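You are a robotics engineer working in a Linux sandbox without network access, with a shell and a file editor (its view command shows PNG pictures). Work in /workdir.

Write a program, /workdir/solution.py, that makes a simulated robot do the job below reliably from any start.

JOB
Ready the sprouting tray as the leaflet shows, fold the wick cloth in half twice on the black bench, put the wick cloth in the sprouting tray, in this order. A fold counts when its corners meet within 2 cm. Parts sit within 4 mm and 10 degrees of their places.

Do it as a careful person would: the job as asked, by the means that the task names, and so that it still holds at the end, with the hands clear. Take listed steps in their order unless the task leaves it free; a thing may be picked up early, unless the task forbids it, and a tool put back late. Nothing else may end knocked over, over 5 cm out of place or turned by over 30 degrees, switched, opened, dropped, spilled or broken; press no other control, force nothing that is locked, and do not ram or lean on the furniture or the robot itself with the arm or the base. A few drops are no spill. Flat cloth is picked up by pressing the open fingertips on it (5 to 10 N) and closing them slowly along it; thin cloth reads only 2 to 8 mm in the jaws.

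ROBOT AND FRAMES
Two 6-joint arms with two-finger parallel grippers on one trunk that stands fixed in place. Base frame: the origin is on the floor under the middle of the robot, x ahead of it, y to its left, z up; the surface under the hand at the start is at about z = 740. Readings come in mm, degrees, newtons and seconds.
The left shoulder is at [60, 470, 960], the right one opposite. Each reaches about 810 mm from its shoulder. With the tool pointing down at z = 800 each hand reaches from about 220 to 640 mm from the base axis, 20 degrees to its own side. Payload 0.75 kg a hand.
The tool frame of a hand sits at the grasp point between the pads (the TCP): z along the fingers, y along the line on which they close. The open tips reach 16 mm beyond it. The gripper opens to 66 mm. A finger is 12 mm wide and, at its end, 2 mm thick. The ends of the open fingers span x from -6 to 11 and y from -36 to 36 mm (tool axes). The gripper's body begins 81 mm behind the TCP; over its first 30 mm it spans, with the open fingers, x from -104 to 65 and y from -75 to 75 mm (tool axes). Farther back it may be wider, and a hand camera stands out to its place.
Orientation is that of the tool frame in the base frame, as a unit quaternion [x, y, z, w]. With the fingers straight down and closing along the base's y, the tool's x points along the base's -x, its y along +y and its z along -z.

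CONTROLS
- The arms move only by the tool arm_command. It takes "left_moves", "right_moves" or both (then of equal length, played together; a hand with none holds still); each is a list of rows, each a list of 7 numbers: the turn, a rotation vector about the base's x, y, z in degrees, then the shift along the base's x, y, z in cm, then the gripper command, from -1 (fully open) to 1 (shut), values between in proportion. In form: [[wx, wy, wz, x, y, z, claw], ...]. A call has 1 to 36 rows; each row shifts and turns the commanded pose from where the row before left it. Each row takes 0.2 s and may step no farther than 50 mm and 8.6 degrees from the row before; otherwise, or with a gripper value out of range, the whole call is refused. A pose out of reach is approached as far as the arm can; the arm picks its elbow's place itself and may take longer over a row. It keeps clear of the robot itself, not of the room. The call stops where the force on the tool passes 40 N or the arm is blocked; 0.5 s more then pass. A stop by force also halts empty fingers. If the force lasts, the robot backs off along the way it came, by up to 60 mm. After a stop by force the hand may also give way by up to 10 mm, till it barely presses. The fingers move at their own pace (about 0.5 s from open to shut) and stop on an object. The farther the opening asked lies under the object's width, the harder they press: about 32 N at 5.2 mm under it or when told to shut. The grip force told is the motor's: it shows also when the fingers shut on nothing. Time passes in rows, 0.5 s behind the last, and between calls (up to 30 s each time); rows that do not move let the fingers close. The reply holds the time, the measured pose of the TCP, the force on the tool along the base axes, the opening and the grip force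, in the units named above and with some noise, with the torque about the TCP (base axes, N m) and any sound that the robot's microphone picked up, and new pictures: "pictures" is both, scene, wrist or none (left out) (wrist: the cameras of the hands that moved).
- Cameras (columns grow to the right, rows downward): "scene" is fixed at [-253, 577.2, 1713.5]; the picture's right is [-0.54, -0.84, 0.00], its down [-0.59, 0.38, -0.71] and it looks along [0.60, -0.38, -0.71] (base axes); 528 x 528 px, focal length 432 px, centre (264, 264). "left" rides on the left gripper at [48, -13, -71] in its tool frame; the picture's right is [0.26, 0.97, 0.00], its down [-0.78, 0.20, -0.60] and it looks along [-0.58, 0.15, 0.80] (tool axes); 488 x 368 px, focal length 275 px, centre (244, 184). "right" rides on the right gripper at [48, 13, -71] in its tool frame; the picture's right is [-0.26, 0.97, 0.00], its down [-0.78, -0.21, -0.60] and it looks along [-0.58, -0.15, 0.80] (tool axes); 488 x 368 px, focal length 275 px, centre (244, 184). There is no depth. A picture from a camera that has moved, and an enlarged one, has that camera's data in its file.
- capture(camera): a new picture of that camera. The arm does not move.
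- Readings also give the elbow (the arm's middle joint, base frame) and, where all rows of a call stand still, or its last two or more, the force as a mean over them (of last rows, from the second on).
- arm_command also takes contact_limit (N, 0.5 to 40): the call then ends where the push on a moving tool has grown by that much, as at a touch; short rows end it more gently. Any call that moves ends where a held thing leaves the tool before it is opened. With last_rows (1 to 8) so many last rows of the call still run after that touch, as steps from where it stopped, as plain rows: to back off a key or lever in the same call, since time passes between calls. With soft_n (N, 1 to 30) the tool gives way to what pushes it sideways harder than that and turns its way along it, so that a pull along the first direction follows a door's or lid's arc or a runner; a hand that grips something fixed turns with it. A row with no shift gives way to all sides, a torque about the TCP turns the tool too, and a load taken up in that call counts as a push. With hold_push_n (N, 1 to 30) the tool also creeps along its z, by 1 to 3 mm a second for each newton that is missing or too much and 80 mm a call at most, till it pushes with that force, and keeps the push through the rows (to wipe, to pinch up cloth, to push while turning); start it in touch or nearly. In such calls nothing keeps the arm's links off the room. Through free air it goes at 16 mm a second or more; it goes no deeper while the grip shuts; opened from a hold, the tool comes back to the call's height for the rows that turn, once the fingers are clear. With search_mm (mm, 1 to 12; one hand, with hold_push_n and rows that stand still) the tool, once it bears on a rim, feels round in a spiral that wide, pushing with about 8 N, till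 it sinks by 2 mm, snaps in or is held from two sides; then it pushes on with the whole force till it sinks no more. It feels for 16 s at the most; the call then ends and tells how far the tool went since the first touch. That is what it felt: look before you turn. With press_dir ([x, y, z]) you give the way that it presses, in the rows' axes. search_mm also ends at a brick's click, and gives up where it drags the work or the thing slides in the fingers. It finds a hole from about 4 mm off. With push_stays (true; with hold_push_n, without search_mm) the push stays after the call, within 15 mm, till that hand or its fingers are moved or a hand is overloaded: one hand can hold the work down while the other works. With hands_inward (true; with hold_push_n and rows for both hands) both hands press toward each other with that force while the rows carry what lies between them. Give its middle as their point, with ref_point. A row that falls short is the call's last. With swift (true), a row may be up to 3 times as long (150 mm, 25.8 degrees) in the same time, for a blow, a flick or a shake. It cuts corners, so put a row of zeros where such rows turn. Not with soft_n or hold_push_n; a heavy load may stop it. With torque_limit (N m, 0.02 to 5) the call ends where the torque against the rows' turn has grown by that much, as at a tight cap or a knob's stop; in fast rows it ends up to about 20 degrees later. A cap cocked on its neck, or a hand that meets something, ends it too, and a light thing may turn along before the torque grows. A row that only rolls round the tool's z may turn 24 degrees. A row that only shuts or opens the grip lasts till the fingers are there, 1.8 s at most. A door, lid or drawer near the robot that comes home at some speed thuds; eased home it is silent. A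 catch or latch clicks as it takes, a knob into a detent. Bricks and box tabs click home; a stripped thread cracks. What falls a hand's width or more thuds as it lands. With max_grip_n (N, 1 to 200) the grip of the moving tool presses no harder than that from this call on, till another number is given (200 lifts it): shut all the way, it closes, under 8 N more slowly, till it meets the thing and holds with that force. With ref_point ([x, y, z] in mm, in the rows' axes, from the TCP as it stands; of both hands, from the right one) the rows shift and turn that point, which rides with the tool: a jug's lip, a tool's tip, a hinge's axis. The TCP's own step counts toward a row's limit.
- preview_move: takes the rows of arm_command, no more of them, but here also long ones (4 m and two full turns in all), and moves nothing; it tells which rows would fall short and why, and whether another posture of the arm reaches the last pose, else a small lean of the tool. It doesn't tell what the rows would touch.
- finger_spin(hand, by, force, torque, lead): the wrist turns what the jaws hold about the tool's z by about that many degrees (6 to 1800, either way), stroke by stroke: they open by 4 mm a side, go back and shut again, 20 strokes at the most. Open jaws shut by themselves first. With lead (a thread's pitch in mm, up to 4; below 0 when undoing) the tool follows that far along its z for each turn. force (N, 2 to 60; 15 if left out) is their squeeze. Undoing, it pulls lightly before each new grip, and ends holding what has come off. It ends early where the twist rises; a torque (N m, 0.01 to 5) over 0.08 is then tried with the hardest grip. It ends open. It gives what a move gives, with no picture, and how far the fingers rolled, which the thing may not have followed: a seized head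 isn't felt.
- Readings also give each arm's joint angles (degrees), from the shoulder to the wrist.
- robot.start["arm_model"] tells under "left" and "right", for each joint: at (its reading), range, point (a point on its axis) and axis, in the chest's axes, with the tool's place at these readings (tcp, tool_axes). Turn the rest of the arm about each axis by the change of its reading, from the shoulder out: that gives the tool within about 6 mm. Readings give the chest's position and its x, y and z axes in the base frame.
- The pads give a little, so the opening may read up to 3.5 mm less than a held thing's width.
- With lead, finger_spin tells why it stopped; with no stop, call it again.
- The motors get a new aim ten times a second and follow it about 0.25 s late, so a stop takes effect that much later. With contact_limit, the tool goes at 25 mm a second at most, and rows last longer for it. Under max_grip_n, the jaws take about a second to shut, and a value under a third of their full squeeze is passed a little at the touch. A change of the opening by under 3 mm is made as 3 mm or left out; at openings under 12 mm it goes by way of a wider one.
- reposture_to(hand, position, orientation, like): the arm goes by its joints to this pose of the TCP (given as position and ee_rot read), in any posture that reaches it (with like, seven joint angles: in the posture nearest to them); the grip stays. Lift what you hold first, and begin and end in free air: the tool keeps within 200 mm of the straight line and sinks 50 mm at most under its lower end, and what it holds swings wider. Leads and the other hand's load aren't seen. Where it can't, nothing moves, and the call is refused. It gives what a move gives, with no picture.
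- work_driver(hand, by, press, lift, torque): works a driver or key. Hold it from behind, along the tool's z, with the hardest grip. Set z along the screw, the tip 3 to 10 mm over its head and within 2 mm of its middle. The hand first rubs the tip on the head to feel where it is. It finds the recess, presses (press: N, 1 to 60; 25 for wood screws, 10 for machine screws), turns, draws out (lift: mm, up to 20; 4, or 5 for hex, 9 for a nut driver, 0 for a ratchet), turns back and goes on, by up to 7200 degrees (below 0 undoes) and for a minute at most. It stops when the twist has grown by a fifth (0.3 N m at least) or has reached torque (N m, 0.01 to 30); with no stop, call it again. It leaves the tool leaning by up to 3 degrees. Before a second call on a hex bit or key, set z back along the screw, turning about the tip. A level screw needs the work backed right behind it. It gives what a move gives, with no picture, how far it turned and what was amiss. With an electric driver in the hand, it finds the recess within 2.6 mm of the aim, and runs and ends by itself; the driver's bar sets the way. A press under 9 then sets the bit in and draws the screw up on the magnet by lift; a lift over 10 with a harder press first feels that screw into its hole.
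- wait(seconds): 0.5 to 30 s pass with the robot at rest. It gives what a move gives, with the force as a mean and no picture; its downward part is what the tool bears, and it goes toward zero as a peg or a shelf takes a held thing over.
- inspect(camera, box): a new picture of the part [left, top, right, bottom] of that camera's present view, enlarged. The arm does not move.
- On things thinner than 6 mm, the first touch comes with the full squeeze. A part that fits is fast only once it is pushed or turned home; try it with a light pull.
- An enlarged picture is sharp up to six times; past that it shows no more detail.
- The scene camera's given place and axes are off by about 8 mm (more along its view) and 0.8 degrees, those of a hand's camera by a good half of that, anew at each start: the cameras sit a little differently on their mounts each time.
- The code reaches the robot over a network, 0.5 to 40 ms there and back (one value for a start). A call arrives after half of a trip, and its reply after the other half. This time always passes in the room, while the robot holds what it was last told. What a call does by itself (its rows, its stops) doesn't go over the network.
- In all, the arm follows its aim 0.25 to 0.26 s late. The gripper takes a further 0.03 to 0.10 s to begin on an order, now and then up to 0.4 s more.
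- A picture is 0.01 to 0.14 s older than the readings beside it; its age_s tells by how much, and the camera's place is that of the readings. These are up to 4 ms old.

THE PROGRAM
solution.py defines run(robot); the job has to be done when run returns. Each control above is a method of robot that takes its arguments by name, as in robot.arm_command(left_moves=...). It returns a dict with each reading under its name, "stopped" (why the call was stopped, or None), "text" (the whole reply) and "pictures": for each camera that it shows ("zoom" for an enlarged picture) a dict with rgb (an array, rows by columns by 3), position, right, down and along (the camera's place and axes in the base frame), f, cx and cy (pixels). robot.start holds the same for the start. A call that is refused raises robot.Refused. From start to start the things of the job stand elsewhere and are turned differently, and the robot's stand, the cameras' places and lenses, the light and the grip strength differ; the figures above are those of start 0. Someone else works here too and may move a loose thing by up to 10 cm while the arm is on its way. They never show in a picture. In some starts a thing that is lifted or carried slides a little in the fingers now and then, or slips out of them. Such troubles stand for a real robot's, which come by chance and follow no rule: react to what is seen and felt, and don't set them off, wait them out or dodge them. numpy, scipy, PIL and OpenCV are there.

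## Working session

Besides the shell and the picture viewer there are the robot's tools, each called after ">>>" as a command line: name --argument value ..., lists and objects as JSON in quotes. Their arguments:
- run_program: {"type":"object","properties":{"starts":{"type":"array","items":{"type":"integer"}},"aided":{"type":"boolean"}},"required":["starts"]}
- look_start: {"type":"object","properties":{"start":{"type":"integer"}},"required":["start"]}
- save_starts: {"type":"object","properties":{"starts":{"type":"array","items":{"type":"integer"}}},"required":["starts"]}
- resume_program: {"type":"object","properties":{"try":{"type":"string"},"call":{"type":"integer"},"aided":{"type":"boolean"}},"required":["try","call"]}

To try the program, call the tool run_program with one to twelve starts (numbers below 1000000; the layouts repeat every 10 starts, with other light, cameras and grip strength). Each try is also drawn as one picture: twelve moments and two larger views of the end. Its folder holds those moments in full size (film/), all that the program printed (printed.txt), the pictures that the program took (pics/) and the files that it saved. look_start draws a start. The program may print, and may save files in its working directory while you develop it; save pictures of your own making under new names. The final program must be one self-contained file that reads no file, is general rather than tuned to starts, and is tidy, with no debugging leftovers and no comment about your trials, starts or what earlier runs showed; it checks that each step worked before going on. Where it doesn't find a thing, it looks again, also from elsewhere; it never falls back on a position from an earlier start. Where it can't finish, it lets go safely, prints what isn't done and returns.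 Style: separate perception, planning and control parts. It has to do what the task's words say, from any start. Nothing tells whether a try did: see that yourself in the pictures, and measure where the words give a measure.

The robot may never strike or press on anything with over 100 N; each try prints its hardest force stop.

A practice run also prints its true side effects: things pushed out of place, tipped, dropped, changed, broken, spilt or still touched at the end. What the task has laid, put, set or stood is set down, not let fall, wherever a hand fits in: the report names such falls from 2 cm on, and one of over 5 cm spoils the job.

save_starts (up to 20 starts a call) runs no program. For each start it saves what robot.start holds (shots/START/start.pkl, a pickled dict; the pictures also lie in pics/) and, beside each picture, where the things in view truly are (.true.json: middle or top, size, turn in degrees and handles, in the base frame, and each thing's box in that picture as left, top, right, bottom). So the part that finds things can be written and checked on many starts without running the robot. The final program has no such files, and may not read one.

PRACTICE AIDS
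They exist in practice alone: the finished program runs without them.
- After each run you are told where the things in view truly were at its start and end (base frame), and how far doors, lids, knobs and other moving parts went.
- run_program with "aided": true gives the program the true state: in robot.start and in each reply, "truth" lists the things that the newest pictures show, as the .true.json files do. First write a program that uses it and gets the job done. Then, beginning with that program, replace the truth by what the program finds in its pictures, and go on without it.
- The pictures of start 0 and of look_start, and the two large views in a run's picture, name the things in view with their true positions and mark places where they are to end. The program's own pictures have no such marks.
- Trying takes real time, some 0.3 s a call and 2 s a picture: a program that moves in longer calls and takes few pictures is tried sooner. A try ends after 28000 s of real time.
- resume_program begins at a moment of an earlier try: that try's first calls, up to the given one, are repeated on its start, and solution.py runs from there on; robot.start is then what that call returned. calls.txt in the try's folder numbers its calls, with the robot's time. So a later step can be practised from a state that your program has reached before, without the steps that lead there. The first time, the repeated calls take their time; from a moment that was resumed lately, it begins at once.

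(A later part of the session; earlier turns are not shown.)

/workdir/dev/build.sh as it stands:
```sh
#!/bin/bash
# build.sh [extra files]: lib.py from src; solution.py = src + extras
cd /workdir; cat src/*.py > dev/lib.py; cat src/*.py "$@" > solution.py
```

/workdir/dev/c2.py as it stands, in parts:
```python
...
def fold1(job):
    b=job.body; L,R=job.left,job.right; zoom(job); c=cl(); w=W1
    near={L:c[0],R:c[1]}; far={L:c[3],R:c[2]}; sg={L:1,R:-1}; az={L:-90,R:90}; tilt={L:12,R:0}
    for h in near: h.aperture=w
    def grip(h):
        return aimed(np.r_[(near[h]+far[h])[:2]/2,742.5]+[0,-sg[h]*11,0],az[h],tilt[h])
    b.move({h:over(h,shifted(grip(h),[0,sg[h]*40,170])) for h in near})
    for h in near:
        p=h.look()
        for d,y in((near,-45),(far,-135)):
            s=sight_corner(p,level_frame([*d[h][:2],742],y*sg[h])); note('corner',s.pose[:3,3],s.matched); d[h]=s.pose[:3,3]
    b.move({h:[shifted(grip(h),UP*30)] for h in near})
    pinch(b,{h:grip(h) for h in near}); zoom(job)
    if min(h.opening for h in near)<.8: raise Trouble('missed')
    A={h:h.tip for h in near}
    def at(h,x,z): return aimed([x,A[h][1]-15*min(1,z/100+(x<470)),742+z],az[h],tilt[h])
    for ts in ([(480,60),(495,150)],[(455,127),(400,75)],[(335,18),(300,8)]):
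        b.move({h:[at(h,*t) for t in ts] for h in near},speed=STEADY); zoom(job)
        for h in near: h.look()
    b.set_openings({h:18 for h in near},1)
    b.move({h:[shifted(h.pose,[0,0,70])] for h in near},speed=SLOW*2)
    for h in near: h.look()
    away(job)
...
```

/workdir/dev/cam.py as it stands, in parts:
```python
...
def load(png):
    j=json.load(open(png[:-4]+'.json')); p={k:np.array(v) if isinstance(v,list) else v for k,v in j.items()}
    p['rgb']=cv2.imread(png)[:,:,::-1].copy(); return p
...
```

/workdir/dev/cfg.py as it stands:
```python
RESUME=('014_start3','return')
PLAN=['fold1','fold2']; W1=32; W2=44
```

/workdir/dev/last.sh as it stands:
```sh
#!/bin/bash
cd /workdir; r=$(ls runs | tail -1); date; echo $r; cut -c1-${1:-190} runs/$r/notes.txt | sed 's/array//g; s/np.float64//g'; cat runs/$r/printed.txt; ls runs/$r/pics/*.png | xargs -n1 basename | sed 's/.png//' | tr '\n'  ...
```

```bash
cd /workdir && cat src/70_parts.py src/90_run.py dev/util.py dev/mont.py; dev/last.sh; ls runs
```

```text
# ============================================================================
# The job: readying the tray
# ============================================================================

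RACK_WEIGHT = 5.5
RACK_GRIP_Z = 10.0


def search(hand, holder, calibrated=True):
    """Look for the tray or the rack from one place after another, and note where it is."""
    side = np.sign(hand.model.shoulder[1])
    spots = [(560, 240), (560, 400), (560, 80), (420, 240), (420, 400), (420, 80), (660, 300), (560, 540)]
    if side < 0:
        spots = [(590, 400), (560, 250), (560, 540), (420, 400), (420, 250), (500, 80), (420, 540), (680, 400)]
    spots = [np.array([x, side * y, BENCH_Z]) for x, y in spots]
    if holder.pose is not None:
        spots.insert(0, holder.pose[:3, 3])
    for spot in spots:
        hand.move(*over(hand, view_pose(hand, spot, bearing(hand, spot) * 0.6, 0.0, (-130, 0, 270))))
        sighting = sight_holder(hand.look(), holder, calibrated)
        if sighting:
            holder.pose = sighting.pose
            return sighting
    raise Trouble(f"the {holder.name} was not found")


def calibrate(body, pairs):
    """Each hand looks at its holder from several sides, which shows the errors of its readings."""
    sightings = {hand: [search(hand, holder, False)] for hand, holder in pairs.items()}
    views = [(0, 4, (-35, 0, 150)), (42, 22, (-10, 0, 135)), (0, 30, (-15, 0, 135)), (-42, 22, (-10, 0, 135)),
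             (-20, 0, (-20, 0, 130))]
    for turn, tilt, offset in views:
        routes = {}
        for hand, holder in pairs.items():
            point = carry(holder.pose, UP * SOCKET_TOP)
            routes[hand] = [view_pose(hand, point, bearing(hand, point) + turn, tilt, offset)]
        body.move(routes)
        for hand, holder in pairs.items():
            sighting = sight_holder(hand.look(), holder, False)
            if sighting:
                sightings[hand].append(sighting)
                holder.pose = sighting.pose
    for hand, holder in pairs.items():
        holder.pose, misfit = hand.model.calibrate(sightings[hand])
        note("calibrated", hand.side, len(sightings[hand]), hand.model.errors, misfit, holder.pose[:3, 3],
             [round(s.share, 2) for s in sightings[hand]])


def locate(hand, holder, others=(), picture=None):
    """Measure the holder's pose from where the hand is. Returns how far it is from where it was believed."""
    sighting = sight_holder(picture or hand.look(), holder, others=others)
    if sighting is None:
        note("  locate", holder.name, "failed")
        return None
    step = difference(sighting.pose, holder.pose)
    note("  locate", holder.name, step, sighting.matched, sighting.share)
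    holder.pose = sighting.pose
    return max(np.linalg.norm(step[:3]), 2.0 * abs(step[5]))


def close_in(hand, holder, goal, distance, others=lambda: ()):
    """Go to the pose goal() backed off by a distance, and look, till the holder is where it was believed."""
    for _ in range(4):
        hand.move(*over(hand, backed(goal(), distance), TRAVEL_Z - 60))
        moved = locate(hand, holder, others())
        if moved is None:
            search(hand, holder)
        elif moved < 12.0:
            return
    raise Trouble(f"the {holder.name} could not be kept in view")


def rack_grip(rack_pose, tilt):
    return rack_pose @ aimed([4.0, 0.0, RACK_GRIP_Z], 0.0, tilt)


def move_rack(hand, rack, place):
    """Carry the rack, just clear of the bench, to a new pose. Returns where it was taken from."""
    def tilt():
        return easy_tilt(hand, [(carry(p, [4, 0, RACK_GRIP_Z]), yaw_of(p)) for p in (rack.pose, place)], 8.0, 19.0)

    hand.set_opening(FULL_OPENING)
    close_in(hand, rack, lambda: rack_grip(rack.pose, tilt()), 110.0)
    grip = rack_grip(rack.pose, tilt())
    hand.move(shifted(grip, UP * 60), shifted(grip, UP * 26))
    locate(hand, rack)
    grip = rack_grip(rack.pose, tilt())
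    hand.settle(shifted(grip, UP * 24), level=3.0, height=5.0)
    hand.move(grip, speed=SLOW)
    hand.settle(grip, level=2.5, height=3.0)
    hand.set_opening(SHUT, 3)
    note("rack gripped", hand.opening, difference(hand.pose, grip))
    origin = rack.pose
    held = inverse(hand.pose) @ rack.pose
    hand.load = RACK_WEIGHT
    start = shifted(hand.pose, UP * 20)
    hand.move(start, speed=SLOW)
    note("rack lifted", difference(hand.pose, start), hand.force)
    down = place @ inverse(held)
    hand.move(start, shifted(down, UP * 18), speed=STEADY)
    note("rack carried", difference(hand.pose, shifted(down, UP * 18)), hand.force)
    hand.move(shifted(down, UP * 4), speed=SLOW)
    note("rack low", difference(hand.pose, down), hand.force)
    hand.load = 0.0
    hand.move(down, speed=SLOW)
    note("rack down", difference(hand.pose, down), hand.force)
    hand.set_opening(FULL_OPENING, 3)
    rack.pose = place
    hand.move(shifted(hand.pose, UP * 60), backed(down, 130.0))
    locate(hand, rack)
    return origin


CLOSE_UP = (130, 0, 358, 230)       # the window of a hand's picture that shows a held part and what is under it


class Dropped(Trouble):
    """What the hand held has slipped out of it."""


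class HeldPart:
    """A part in the fingers, with its pose in the tool frame."""

    def __init__(self, hand, kind, pose):
        self.hand, self.kind = hand, kind
        self.in_hand = inverse(hand.pose) @ pose

    @property
    def pose(self):
        return self.hand.pose @ self.in_hand

    def solids(self):
        return [solid.placed(self.pose) for solid in self.kind.solids]

    def tool_for(self, pose):
        return pose @ inverse(self.in_hand)

    def check(self):
        if self.hand.opening < self.kind.width - 8.0:
            raise Dropped(f"the {self.kind.name} slipped out of the fingers")

    def move(self, *poses, speed=FAST):
        self.hand.move(*(within_reach(self.hand, self.tool_for(pose)) for pose in poses), speed=speed)
        self.check()

    def measure(self, picture):
        """Note how it lies in the fingers now. Returns how far its foot has moved in them."""
        sighting = sight_held(picture, self.kind, self.pose)
        if sighting is None:
            note("  held part not seen")
            return 0.0
        step = difference(sighting.pose, self.pose)
        note("  held", step, sighting.matched, sighting.share)
        self.in_hand = inverse(picture.tool) @ sighting.pose
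        return np.linalg.norm(step[:3])


def part_grip(kind, turn, tilt):
    """The tool's pose in the part's frame."""
    return aimed(UP * kind.grip_height, turn, tilt, PAD)


def take_part(hand, rack, slot, grip):
    """Draw a part out of the rack."""
    kind = slot.kind

    def goal():
        return rack.pose @ slot.seat @ grip

    hand.aperture = kind.width + 18.0
    close_in(hand, rack, lambda: shifted(goal(), rack.pose[:3, 0] * -0.4 * max(slot.at[0], 0.0)), 90.0)
    hand.move(backed(goal(), kind.height - kind.grip_height + 20.0))
    locate(hand, rack, picture=hand.look(CLOSE_UP))
    hand.move(goal(), speed=SLOW)
    note("settled", hand.settle(goal(), PAD), difference(hand.pose, goal()))
    hand.set_opening(SHUT, 3)
    part = HeldPart(hand, kind, rack.pose @ slot.seat)
    note(kind.name, "gripped", hand.opening, difference(hand.pose, goal()))
    part.check()
    part.move(shifted(part.pose, UP * 32), speed=SLOW)
    slot.filled = False
    part.measure(hand.look(CLOSE_UP))
    return part


def insert_part(part, tray, socket):
    """Bring a held part over its socket and push it home."""
    hand = part.hand

    def above(height):
        return shifted(tray.pose @ socket.seat, UP * height)

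    lookout = shifted(above(90), -heading(yaw_of(tray.pose)) * 8)
    part.move(shifted(part.pose, UP * 55), lookout)
    picture = hand.look()
    part.measure(picture)
    locate(hand, tray, part.solids(), picture)
    for _ in range(4):
        part.move(above(28), speed=STEADY)
        picture = hand.look(CLOSE_UP)
        part.measure(picture)
        locate(hand, tray, part.solids(), picture)
        hover = part.tool_for(above(24))
        note("settled", hand.settle(hover, part.in_hand[:3, 3], 0.8, 2.5), difference(part.pose, above(24)))
        for aim, reached in ((11, 15.5), (5, 15.5), (-2, 2.5), (-10, 2.5)):
            height = part.pose[2, 3] - above(0)[2, 3]
            if height > reached and (aim > 0 or height < 15.5):
                hand.shift(above(aim)[:3, 3] - part.pose[:3, 3], SLOW, pressing=True)
                note("  down", difference(part.pose, above(0)), hand.force)
        part.check()
        if part.pose[2, 3] < above(3.5)[2, 3]:
            hand.shift(np.zeros(3))
            return
        hand.shift(UP * (above(28)[2, 3] - part.pose[2, 3]), SLOW)
    raise Trouble(f"the {part.kind.name} would not enter its socket")


def transfer(hand, rack, slot, tray, socket, turn):
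    kind = slot.kind
    places = [(carry(h.pose @ s.seat, UP * (kind.grip_height + 15)), yaw_of(h.pose) + turn)
              for h, s in ((rack, slot), (tray, socket))]
    part = take_part(hand, rack, slot, part_grip(kind, turn, easy_tilt(hand, places, 24.0 if turn else 16.0, 32.0, PAD)))
    insert_part(part, tray, socket)
    hand.set_opening(kind.width + 9.0, 2)
    hand.move(backed(hand.pose, kind.height - kind.grip_height + 22.0), backed(hand.pose, 80), speed=STEADY)
    others = tray.placed_solids()
    socket.filled = True
    picture = hand.look(CLOSE_UP)
    locate(hand, tray, picture=picture)
    s = sight_seated(picture, kind, tray.pose @ socket.seat, others)
    note("seated", s and (difference(s.pose, tray.pose @ socket.seat), s.matched, s.share))


def note(*words):
    pass


class Job:
    def __init__(self, robot):
        self.body = Body(robot)
        self.left, self.right = self.body.hands["left"], self.body.hands["right"]
        self.tray, self.rack = empty_tray(), full_rack()
        self.rack_home = None

    def survey(self):
        start = self.body.robot.start
        for hand in self.body.hands.values():
            hand.model.mount, _ = find_camera_mount(start["pictures"][hand.side], stated_tool(start, hand.side),
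                                                    hand.opening)
        calibrate(self.body, {self.left: self.rack, self.right: self.tray})

    def fetch_rack(self):
        self.rack_home = move_rack(self.left, self.rack, level_frame([400.0, -38.0, BENCH_Z], 0.0))
        self.left.move(*over(self.left, rest_pose(self.left)))
        search(self.right, self.rack)

    def fit(self, slot, socket, turn):
        transfer(self.right, self.rack, self.rack.sockets[slot], self.tray, self.tray.sockets[socket], turn)

    def return_rack(self):
        self.right.move(*over(self.right, rest_pose(self.right)))
        move_rack(self.left, self.rack, self.rack_home)

    def steps(self):
        return [("survey", self.survey), ("fetch", self.fetch_rack),
                ("feeder1", lambda: self.fit(3, 4, 0.0)), ("feeder2", lambda: self.fit(4, 0, 0.0)),
                ("red", lambda: self.fit(0, 1, 42.0)), ("purple", lambda: self.fit(1, 3, -42.0)),
                ("stake", lambda: self.fit(2, 2, 0.0)), ("return", self.return_rack)]


def run(robot):
    for _, step in Job(robot).steps():
        step()
import pickle,time,sys; from lib import *
np.set_printoptions(precision=2, suppress=True, linewidth=200)
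def models(st):
    M={}
    for h in('left','right'):
        M[h]=ArmModel(st,h); M[h].mount,_=find_camera_mount(st['pictures'][h],stated_tool(st,h),st[h+'_width'])
    return M
def mkpic(m,h,data,o):
    q=m.solve(stated_tool(o,h),np.array(o[h+'_joint angles'])[m.JOINTS]); tool=m.true_pose(q)
    p=Picture(data,tool@m.mount); p.tool=tool; p.joints=q; p.hide_fingers(o[h+'_width']); return p
def hand_pics(run):
    L=pickle.load(open(f'/workdir/runs/{run}/log.pkl','rb')); last={}; out=[]
    for n,k,o in L:
        last.update(o)
        for c,p in o.get('pictures',{}).items():
            h=k.get('camera',c)
            if h!='scene': out.append((h,p,dict(last)))
    return L[0][2],out
def draw(p,solids,sc=2,hide=True):
    im=cv2.resize(p.rgb,None,fx=sc,fy=sc,interpolation=cv2.INTER_CUBIC)
    if hide:
        cs,_=cv2.findContours(p.hidden,cv2.RETR_LIST,cv2.CHAIN_APPROX_SIMPLE); cv2.drawContours(im,[(c*sc).astype(np.int32) for c in cs],-1,(255,0,255),1)
    if solids:
        P,D,C=visible_edges(p,solids); uv,n=image_normals(p,P,D); off,f=find_edges(p,uv,n,C,2.)
        for u,o,ff in zip(uv,off,f): cv2.circle(im,tuple(int(x*16) for x in u*sc-.5),20,(0,255,255) if ff and abs(o)<1 else (255,0,0),-1,cv2.LINE_AA,4)
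    return im
def show(ims,cols,name='a'):
    ims=list(ims)
    H=max(i.shape[0] for i in ims); W=max(i.shape[1] for i in ims)
    ims=[cv2.copyMakeBorder(i,0,H-i.shape[0],0,W-i.shape[1],0) for i in ims]
    while len(ims)%cols: ims.append(ims[0]*0)
    cv2.imwrite(f'/workdir/view/{name}.png',np.vstack([np.hstack(ims[i:i+cols]) for i in range(0,len(ims),cols)])[:,:,::-1])
def calls(run):
    L=pickle.load(open(f'/workdir/runs/{run}/log.pkl','rb')); last={}; out=[]
    for n,k,o in L:
        last.update(o); out.append((n,k,dict(last),o.get('pictures',{})))
    return out
def ck_models(run,name='survey'):
    first,base,saved=pickle.load(open(f'/workdir/runs/{run}/ck_{name}.pkl','rb')); M={}
    for h in('left','right'):
        M[h]=ArmModel(first,h); d=saved['body']['hands'][h]['model']; M[h].errors=d['errors']; M[h].mount=d['mount']
    return M,saved
def pic_at(C,M,i):
    n,k,o,ps=C[i]; h=k['camera']; return mkpic(M[h],h,list(ps.values())[0],o)
import sys,cv2,glob,numpy as np,os
# usage: mont.py out cols scale files...
out,cols,sc=sys.argv[1],int(sys.argv[2]),float(sys.argv[3])
fs=sys.argv[4:]
ims=[]
for f in fs:
    im=cv2.imread(f); im=cv2.resize(im,None,fx=sc,fy=sc,interpolation=cv2.INTER_AREA if sc<1 else cv2.INTER_CUBIC)
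    cv2.putText(im,os.path.basename(f)[:-4],(3,14),0,.5,(0,255,255),1); ims.append(im)
H=max(i.shape[0] for i in ims); W=max(i.shape[1] for i in ims)
ims=[cv2.copyMakeBorder(i,0,H-i.shape[0],0,W-i.shape[1],0) for i in ims]
while len(ims)%cols: ims.append(ims[0]*0)
cv2.imwrite('/workdir/view/'+out+'.png',np.vstack([np.hstack(ims[i:i+cols]) for i in range(0,len(ims),cols)]))
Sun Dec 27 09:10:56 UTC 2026
020_start3
[169 0s] == fold1
[170 0s]    cloth [[322, 93, 741], [333, -206, 741], [637, -202, 741], [626, 100, 741]] 743.00 1.00 (([537., 255., 865.]), 65.6) (([ 387., -398.,  999.]), 38.8)
[172 238s] corner [328.5  70.6 742. ] 20
[172 238s] corner [626.6 105.9 742. ] 32
[173 238s] corner [ 335.2 -203.   742. ] 32
[173 238s] corner [ 637.8 -198.4  742. ] 40
[177 245s] down [-0.7  1.5 -0.   0.  -0.1 -0.3] [ 0.8 -1.   5.3]
[177 245s] down [ 0.9  0.3  0.5  0.1 -0.4 -0.3] [-5.4 -4.8  2.8]
[178 246s] pressed [-1.   1.7 -0.2  0.6 -0.4 -0.9] [-5.   2.  12.5]
[178 246s] pressed [ 0.4  0.2 -1.2 -0.1 -0.3 -0.3] [ 1.5  0.8 12.5]
[180 249s] closed left [-1.1  1.  -0.1  0.6 -0.7 -1.4] 1.60 [-3.9  3.4 12.6]
[181 249s] closed right [ 0.4  0.7 -1.6  0.  -0.4 -0.2] 0.00 [ 1.4  1.8 12.6]
[182 249s]    cloth [[342, 97, 741], [349, -206, 741], [648, -194, 741], [608, 106, 741]] 756.00 0.97 (([477.,  78., 742.]), 1.6) (([ 487., -189.,  741.]), 0.0)
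Traceback (most recent call last):
  File "solution.py", line 1326, in run
    steps[name]() if name in steps else globals()[name](job)
                                        ~~~~~~~~~~~~~~~^^^^^
  File "solution.py", line 1386, in fold1
    if min(h.opening for h in near)<.8: raise Trouble('missed')
                                        ^^^^^^^^^^^^^^^^^^^^^^^
<run_path>.Trouble: missed

202_left 203_zoom 205_left 206_right 214_zoom 215_zoom 216_zoom 002_start1
002_start5
003_start1
004_start0
005_start0
006_start0
007_start0
007_start13
008_start0
009_start0
009_start21
010_start0
011_start2
012_start2
013_start3
014_start3
015_start3
016_start3
017_start3
018_start3
019_start3
020_start3
```

```bash
cd /workdir && python3 dev/mont.py a 3 1 runs/020_start3/pics/{202_left,203_zoom,205_left,206_right,214_zoom,215_zoom,216_zoom}.png; cat runs/020_start3/calls.txt | tail -15 | cut -c1-250; python3 -c "
import json;print(json.dumps(json.load(open('/workdir/shots/3/pics/000_scene.true.json')),indent=0)[:200])" ; ls shots/3 shots/3/pics
```

```text
168 234.2 s arm_command
169 234.2 s capture
170 234.3 s inspect
171 238.2 s arm_command
172 238.2 s capture
173 238.9 s capture
174 241.2 s arm_command
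175 243.0 s arm_command
176 243.8 s arm_command
177 245.0 s arm_command
178 246.0 s arm_command
179 248.7 s arm_command
180 248.8 s inspect
181 248.8 s inspect
182 248.9 s inspect
{
"time_s": 0.0,
"things": [
{
"name": "sprouting tray",
"centre": [
488.0,
-394.0,
753.0
],
"size": [
220.0,
263.0,
26.0
],
"yaw": -87.0,
"tilt": 0,
"foot_top_z": [
740.0,
766.0
],
"box": [
250,
308,
shots/3:
pics
start.pkl

shots/3/pics:
000_left.json
000_left.png
000_left.true.json
000_right.json
000_right.png
000_right.true.json
000_scene.json
000_scene.png
000_scene.true.json
```

View /workdir/view/a.png

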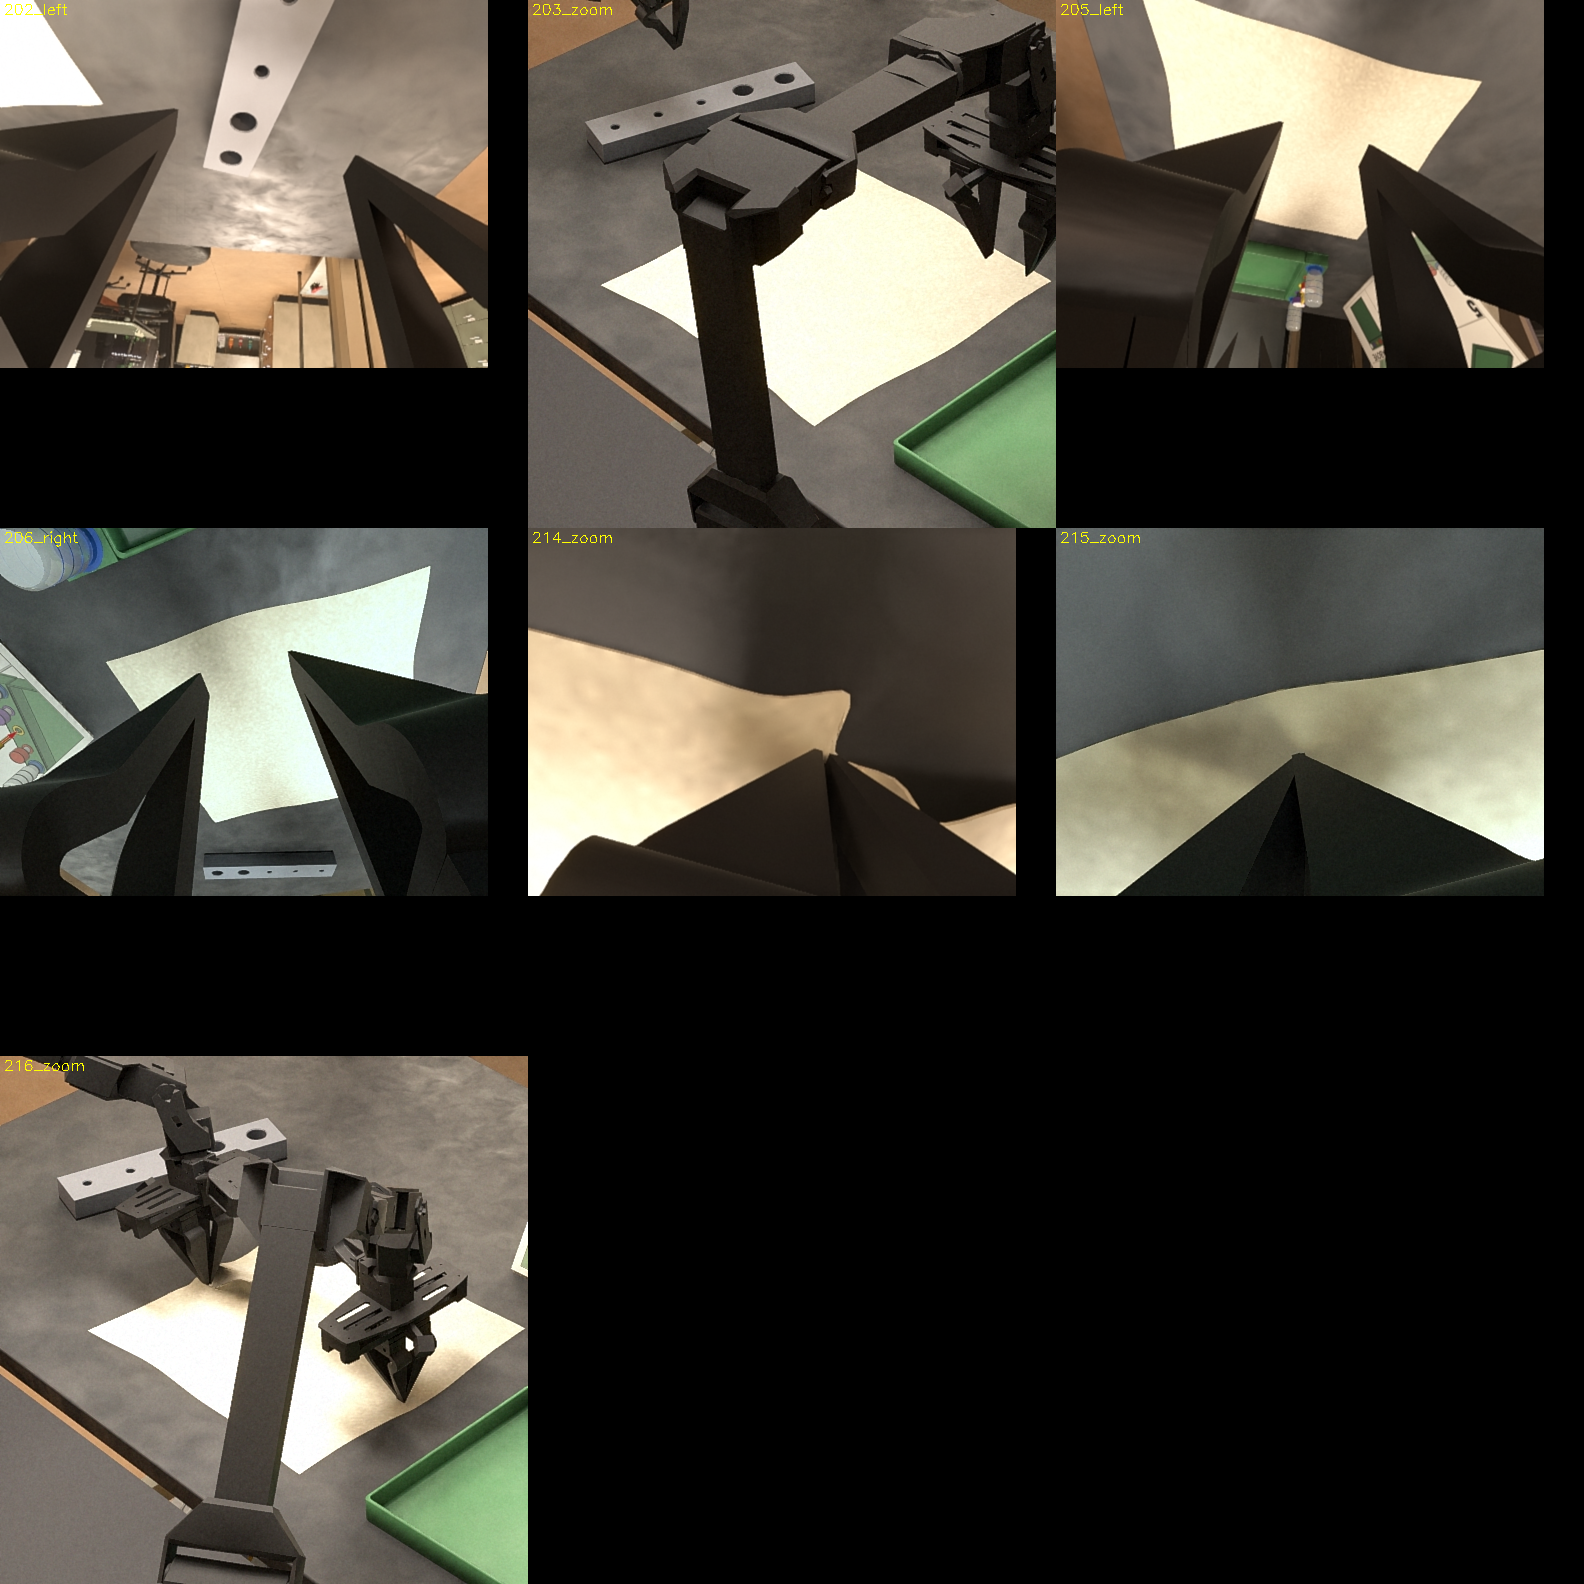

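```bash
cd /workdir && sed -i 's/\[0,sg\[h\]\*40,170\]/[0,sg[h]*75,170]/; s/y\*sg\[h\])); note/y*sg[h]),12); note/' dev/c2.py && sed -i "s/W1=32; W2=44/W1=50; W2=60/" dev/cfg.py && dev/build.sh dev/debug.py dev/c1.py dev/c2.py dev/cfg.py
```

```text
(no output)
```

>>> resume_program --try "014_start3" --call 169 --aided true

```text
start 3: the program ran to its end; ended at 309 s after 67 calls; force stops 0; side effects: none; picture: runs/021_start3/film.png
truly, at the start (base frame, mm): sprouting tray middle [488.0, -394.0, 753.0], turned -87.0 degrees; drip feeder middle [664.0, 218.0, 789.0], turned -105.0 degrees; dial thermometer middle [479.0, 269.0, 769.0], turned -105.0 degrees; name stake middle [571.0, 244.0, 774.0], turned -105.0 degrees; moisture meter middle [525.0, 256.0, 769.0], turned -105.0 degrees; drip feeder middle [618.0, 231.0, 789.0], turned -105.0 degrees; wick cloth middle [486.0, -56.0, 740.0], its own corners [[325.0, 97.0, 741.0], [333.0, -206.0, 741.0], [637.0, -203.0, 741.0], [629.0, 99.0, 741.0]], 100% lying open; black bench top [615.0, -95.0, 740.0], turned -90.0 degrees; sprouting tray top [466.0, -395.0, 744.0], turned -87.0 degrees
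truly, at the end (base frame, mm): sprouting tray middle [486.0, -394.0, 753.0], turned -87.0 degrees; drip feeder middle [591.0, -296.0, 789.0], turned -86.0 degrees; dial thermometer middle [593.0, -342.0, 769.0], turned -86.0 degrees; name stake middle [596.0, -388.0, 774.0], turned -87.0 degrees; moisture meter middle [598.0, -434.0, 769.0], turned -88.0 degrees; drip feeder middle [601.0, -479.0, 789.0], turned -87.0 degrees; wick cloth middle [322.0, -110.0, 740.0], its own corners [[274.0, -58.0, 620.0], [359.0, -80.0, 741.0], [442.0, -64.0, 741.0], [398.0, -32.0, 741.0]], 30% lying open; black bench top [615.0, -95.0, 740.0], turned -90.0 degrees; sprouting tray top [465.0, -395.0, 744.0], turned -87.0 degrees
```

```bash
cd /workdir && dev/last.sh
```

```text
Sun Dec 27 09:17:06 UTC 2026
021_start3
[169 0s] == fold1
[170 0s]    cloth [[322, 93, 741], [333, -206, 741], [637, -202, 741], [626, 100, 741]] 743.00 1.00 (([537., 255., 865.]), 65.6) (([ 387., -398.,  999.]), 38.8)
[172 238s] corner [324.6  92.  742. ] 24
[172 238s] corner [628.  105.6 742. ] 35
[173 238s] corner [ 335.2 -204.3  742. ] 30
[173 238s] corner [ 637.7 -198.8  742. ] 22
[177 244s] down [ 1.2  1.5  1.2  0.1 -0.   0.5] [-6.   3.6  3.4]
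[177 244s] down [ 0.4  0.6  0.8  0.  -0.3 -0. ] [-4.  -3.2  2.8]
[178 245s] pressed [ 1.5  1.6  0.   0.2 -0.2 -0.1] [-0.2 -1.2 10.6]
[178 245s] pressed [ 0.2  0.8 -1.   0.  -0.2 -0. ] [ 0.4  0.7 10.1]
[180 250s] closed left [ 1.9  2.3 -0.4  0.5 -0.2 -0.5] 1.60 [-5.4  3.3 11.4]
[181 250s] closed right [-0.3  0.3 -1.3 -0.  -0.1 -0. ] 1.60 [-0.6  0.7 12.1]
[182 250s]    cloth [[348, 98, 741], [353, -205, 741], [619, -204, 741], [607, 98, 741]] 756.00 0.90 (([478.,  90., 742.]), 1.6) (([ 486., -190.,  741.]), 1.6)
[184 253s]    cloth [[495, 86, 753], [486, -217, 754], [512, -222, 753], [500, 79, 757]] 902.00 0.12 (([496.,  72., 891.]), 1.6) (([ 498., -203.,  889.]), 1.6)
[188 255s]    cloth [[472, 81, 741], [464, -218, 741], [478, -226, 741], [485, 77, 741]] 835.00 0.35 (([399.,  74., 821.]), 1.6) (([ 398., -207.,  822.]), 1.6)
[192 258s]    cloth [[425, 88, 741], [426, -215, 741], [436, -218, 741], [428, 85, 741]] 768.00 0.50 (([300.,  79., 753.]), 1.6) (([ 302., -205.,  755.]), 1.6)
[200 266s]    cloth [[424, 88, 741], [426, -215, 741], [436, -219, 741], [427, 84, 741]] 755.00 0.53 (([329., 543., 989.]), 17.6) (([ 328., -546.,  984.]), 17.6)
[200 266s] == done fold1 
[200 266s] == fold2
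[209 278s] down [-0.3  1.8  1.1  0.2  0.  -0.5] [ 1.2 -1.4  3.3]
[209 278s] down [ 0.6  1.6  2.5  0.5 -0.  -0.2] [-6.3 -7.3  3.2]
[210 279s] pressed [-1.6  4.1 -1.3  0.2  0.9  0.3] [ 1.4  0.4 12.6]
[210 279s] pressed [-0.7  1.2 -2.   0.3  0.4 -0.3] [-0.9 -2.4  7.7]
[212 292s] closed left [ 2.7  7.3 -1.5  0.1  1.1  1.6] 4.40 [ 3.4  0.6 13.5]
[213 292s] closed right [-3.3  2.3 -2.1  0.2  0.8 -0.3] 9.20 [-3.7 -6.6  8.6]
[214 292s]    cloth [[408, 70, 741], [440, -182, 741], [451, -183, 741], [418, 61, 741]] 764.00 0.47 (([300., -58., 744.]), 4.4) (([408., -63., 742.]), 9.2)
[216 293s]    cloth [[387, 75, 741], [438, -176, 741], [459, -155, 741], [403, 59, 741]] 811.00 0.45 (([295., -60., 788.]), 1.6) (([411., -58., 792.]), 9.2)
[219 296s]    text: right hand out of reach, approached as far as the arm can: row 9 (row 9: the arm would meet the other arm; short by 4.0 mm and 0.0 degrees)
[220 296s]    cloth [[270, 53, 741], [365, -46, 741], [445, -6, 767], [393, 34, 751]] 904.00 0.19 (([301.,   8., 896.]), 1.6) (([413.,  11., 885.]), 9.2)
[224 298s]    cloth [[248, -32, 633], [364, -45, 741], [449, -29, 741], [407, 11, 741]] 838.00 0.24 (([299., -85., 815.]), 1.6) (([405., -87., 819.]), 9.2)
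[228 301s]    cloth [[267, -52, 623], [359, -81, 741], [441, -66, 741], [397, -38, 741]] 779.00 0.29 (([ 299., -167.,  750.]), 1.6) (([ 407., -171.,  759.]), 9.2)
[236 309s]    cloth [[274, -58, 620], [359, -80, 741], [442, -64, 741], [398, -32, 741]] 768.00 0.30 (([328., 544., 999.]), 21.6) (([ 329., -544.,  989.]), 22.0)
[236 309s] == done fold2 
202_left 203_zoom 205_left 206_right 214_zoom 215_zoom 216_zoom 218_zoom 219_left 220_right 222_zoom 223_left 224_right 226_zoom 227_left 228_right 231_left 232_right 235_zoom 237_left 238_right 248_zoom 249_zoom 250_zoom 252_zoom 253_left 254_right 256_zoom 257_left 258_right 260_zoom 261_left 262_right 264_zoom 265_left 266_right 269_left 270_right 273_zoom 
```

```bash
cd /workdir && python3 dev/mont.py a 4 0.85 runs/021_start3/pics/{218_zoom,219_left,220_right,222_zoom,226_zoom,227_left,228_right,235_zoom,237_left,238_right,248_zoom,249_zoom,250_zoom,252_zoom,256_zoom,273_zoom}.png
```

```text
(no output)
```

View /workdir/view/a.png

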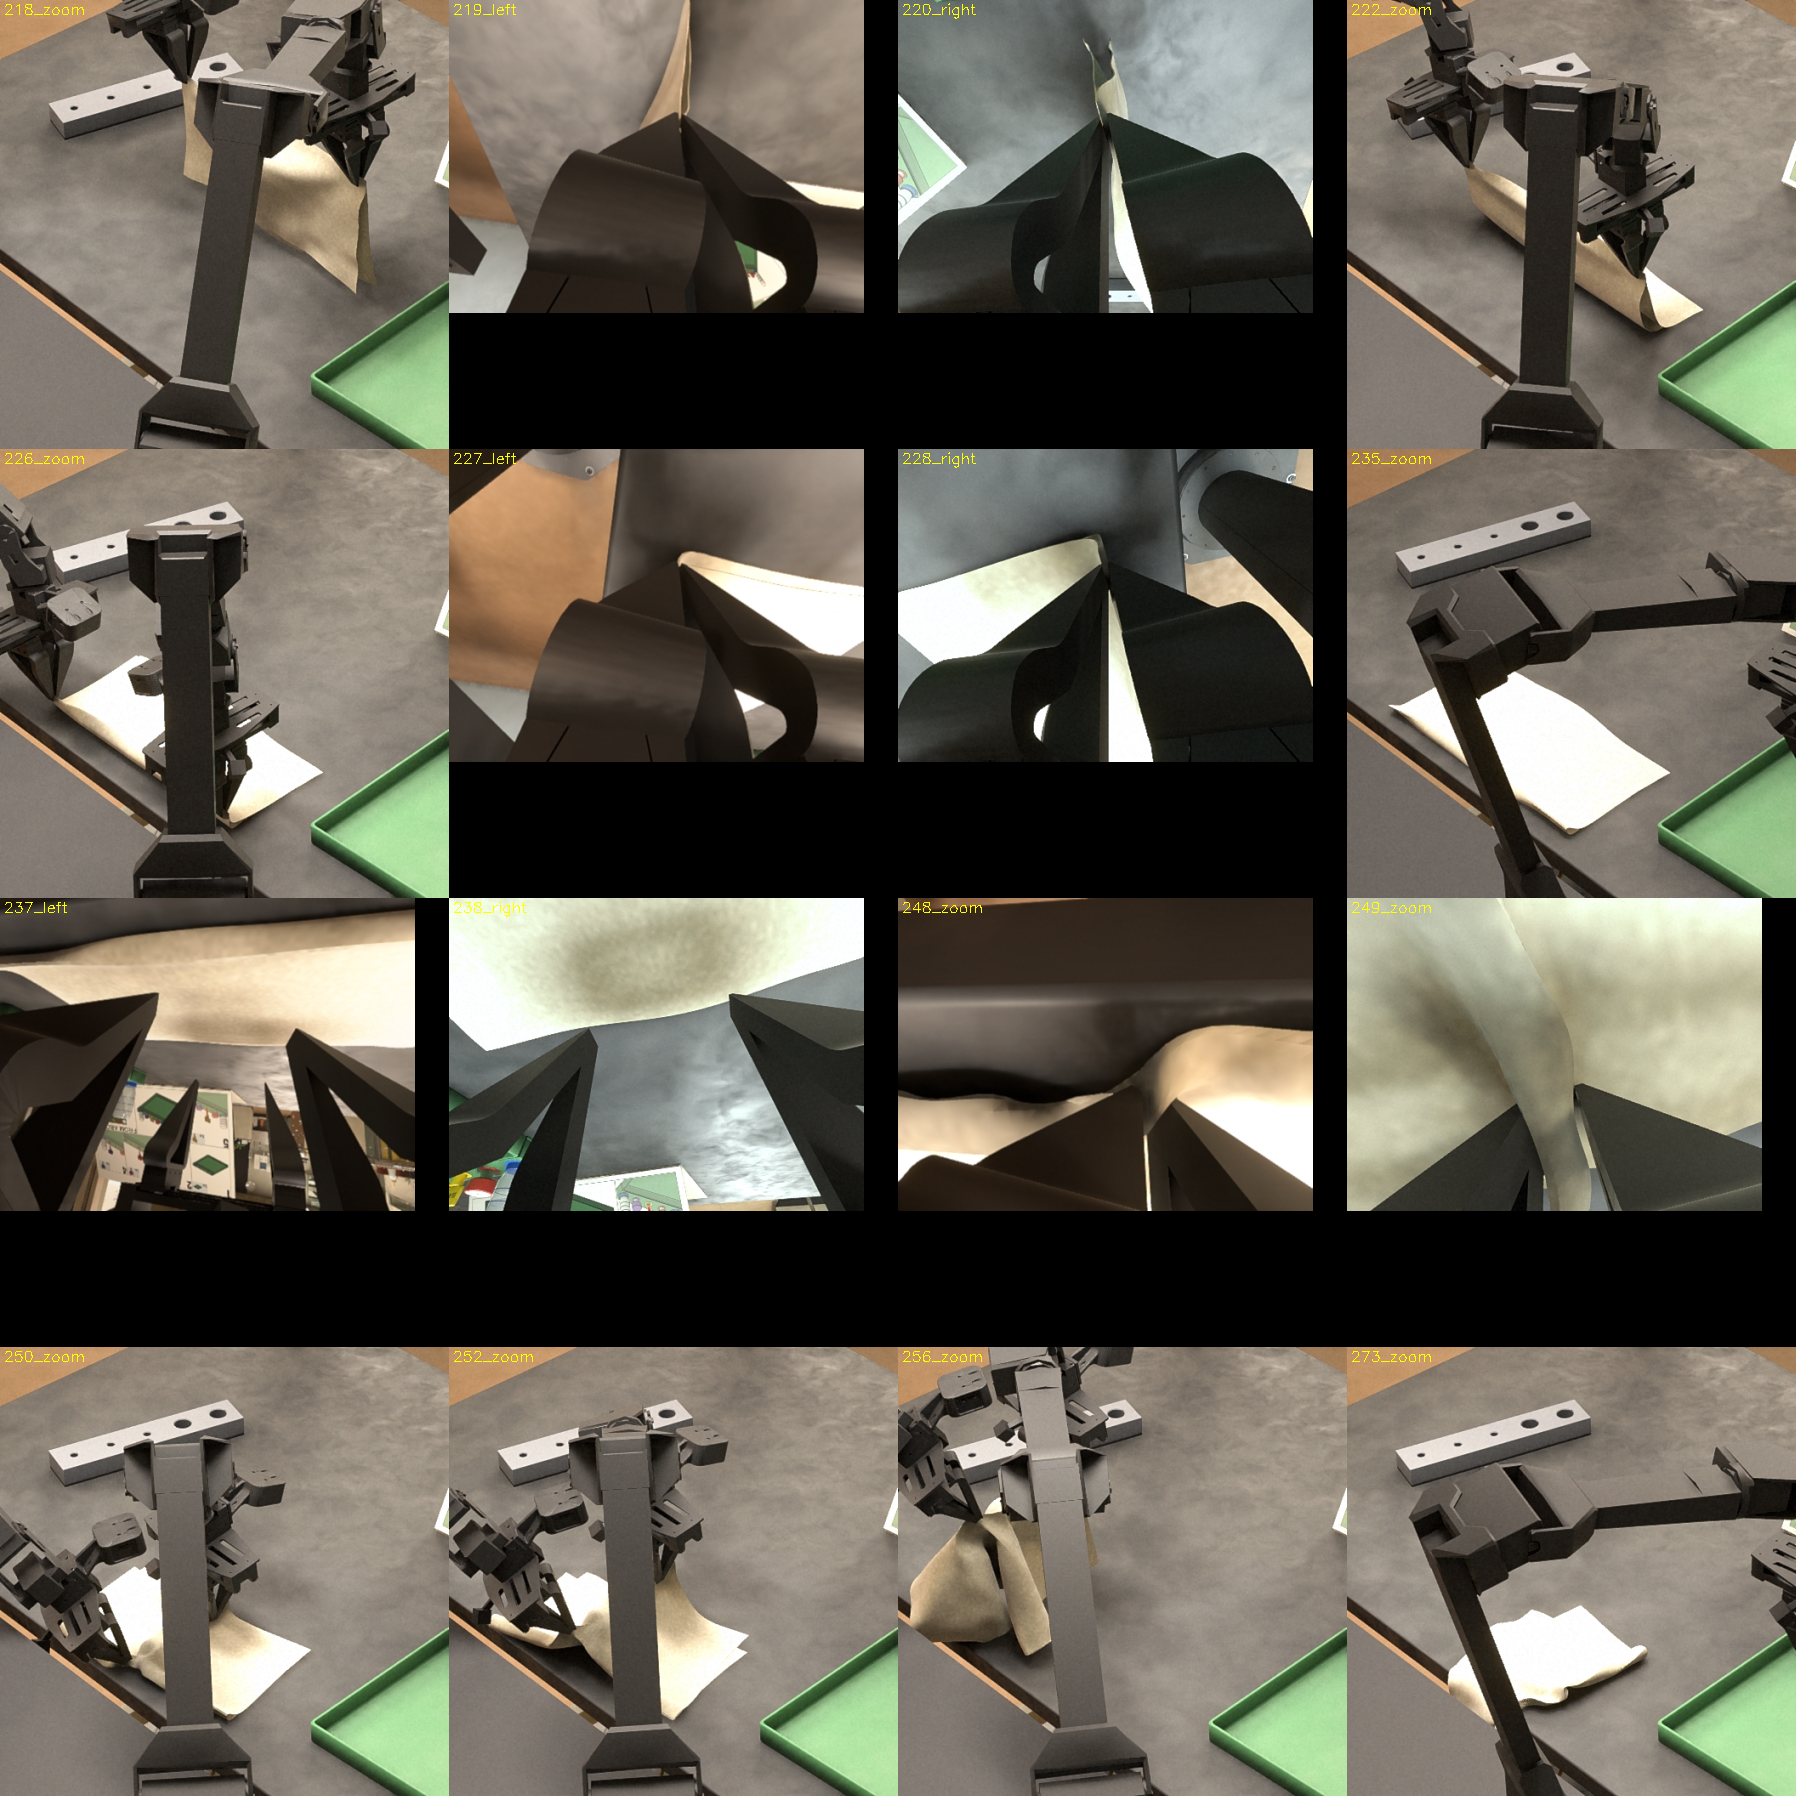

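```bash
cd /workdir && python3 dev/mont.py a 4 0.9 runs/021_start3/pics/{253_left,254_right,257_left,258_right,261_left,262_right,231_left,232_right}.png; ls runs/021_start3/film
```

```text
00_234s.png
01_234s.png
02_250s.png
03_250s.png
04_266s.png
05_266s.png
06_291s.png
07_291s.png
08_309s.png
09_309s.png
10_309s.png
11_309s.png
```

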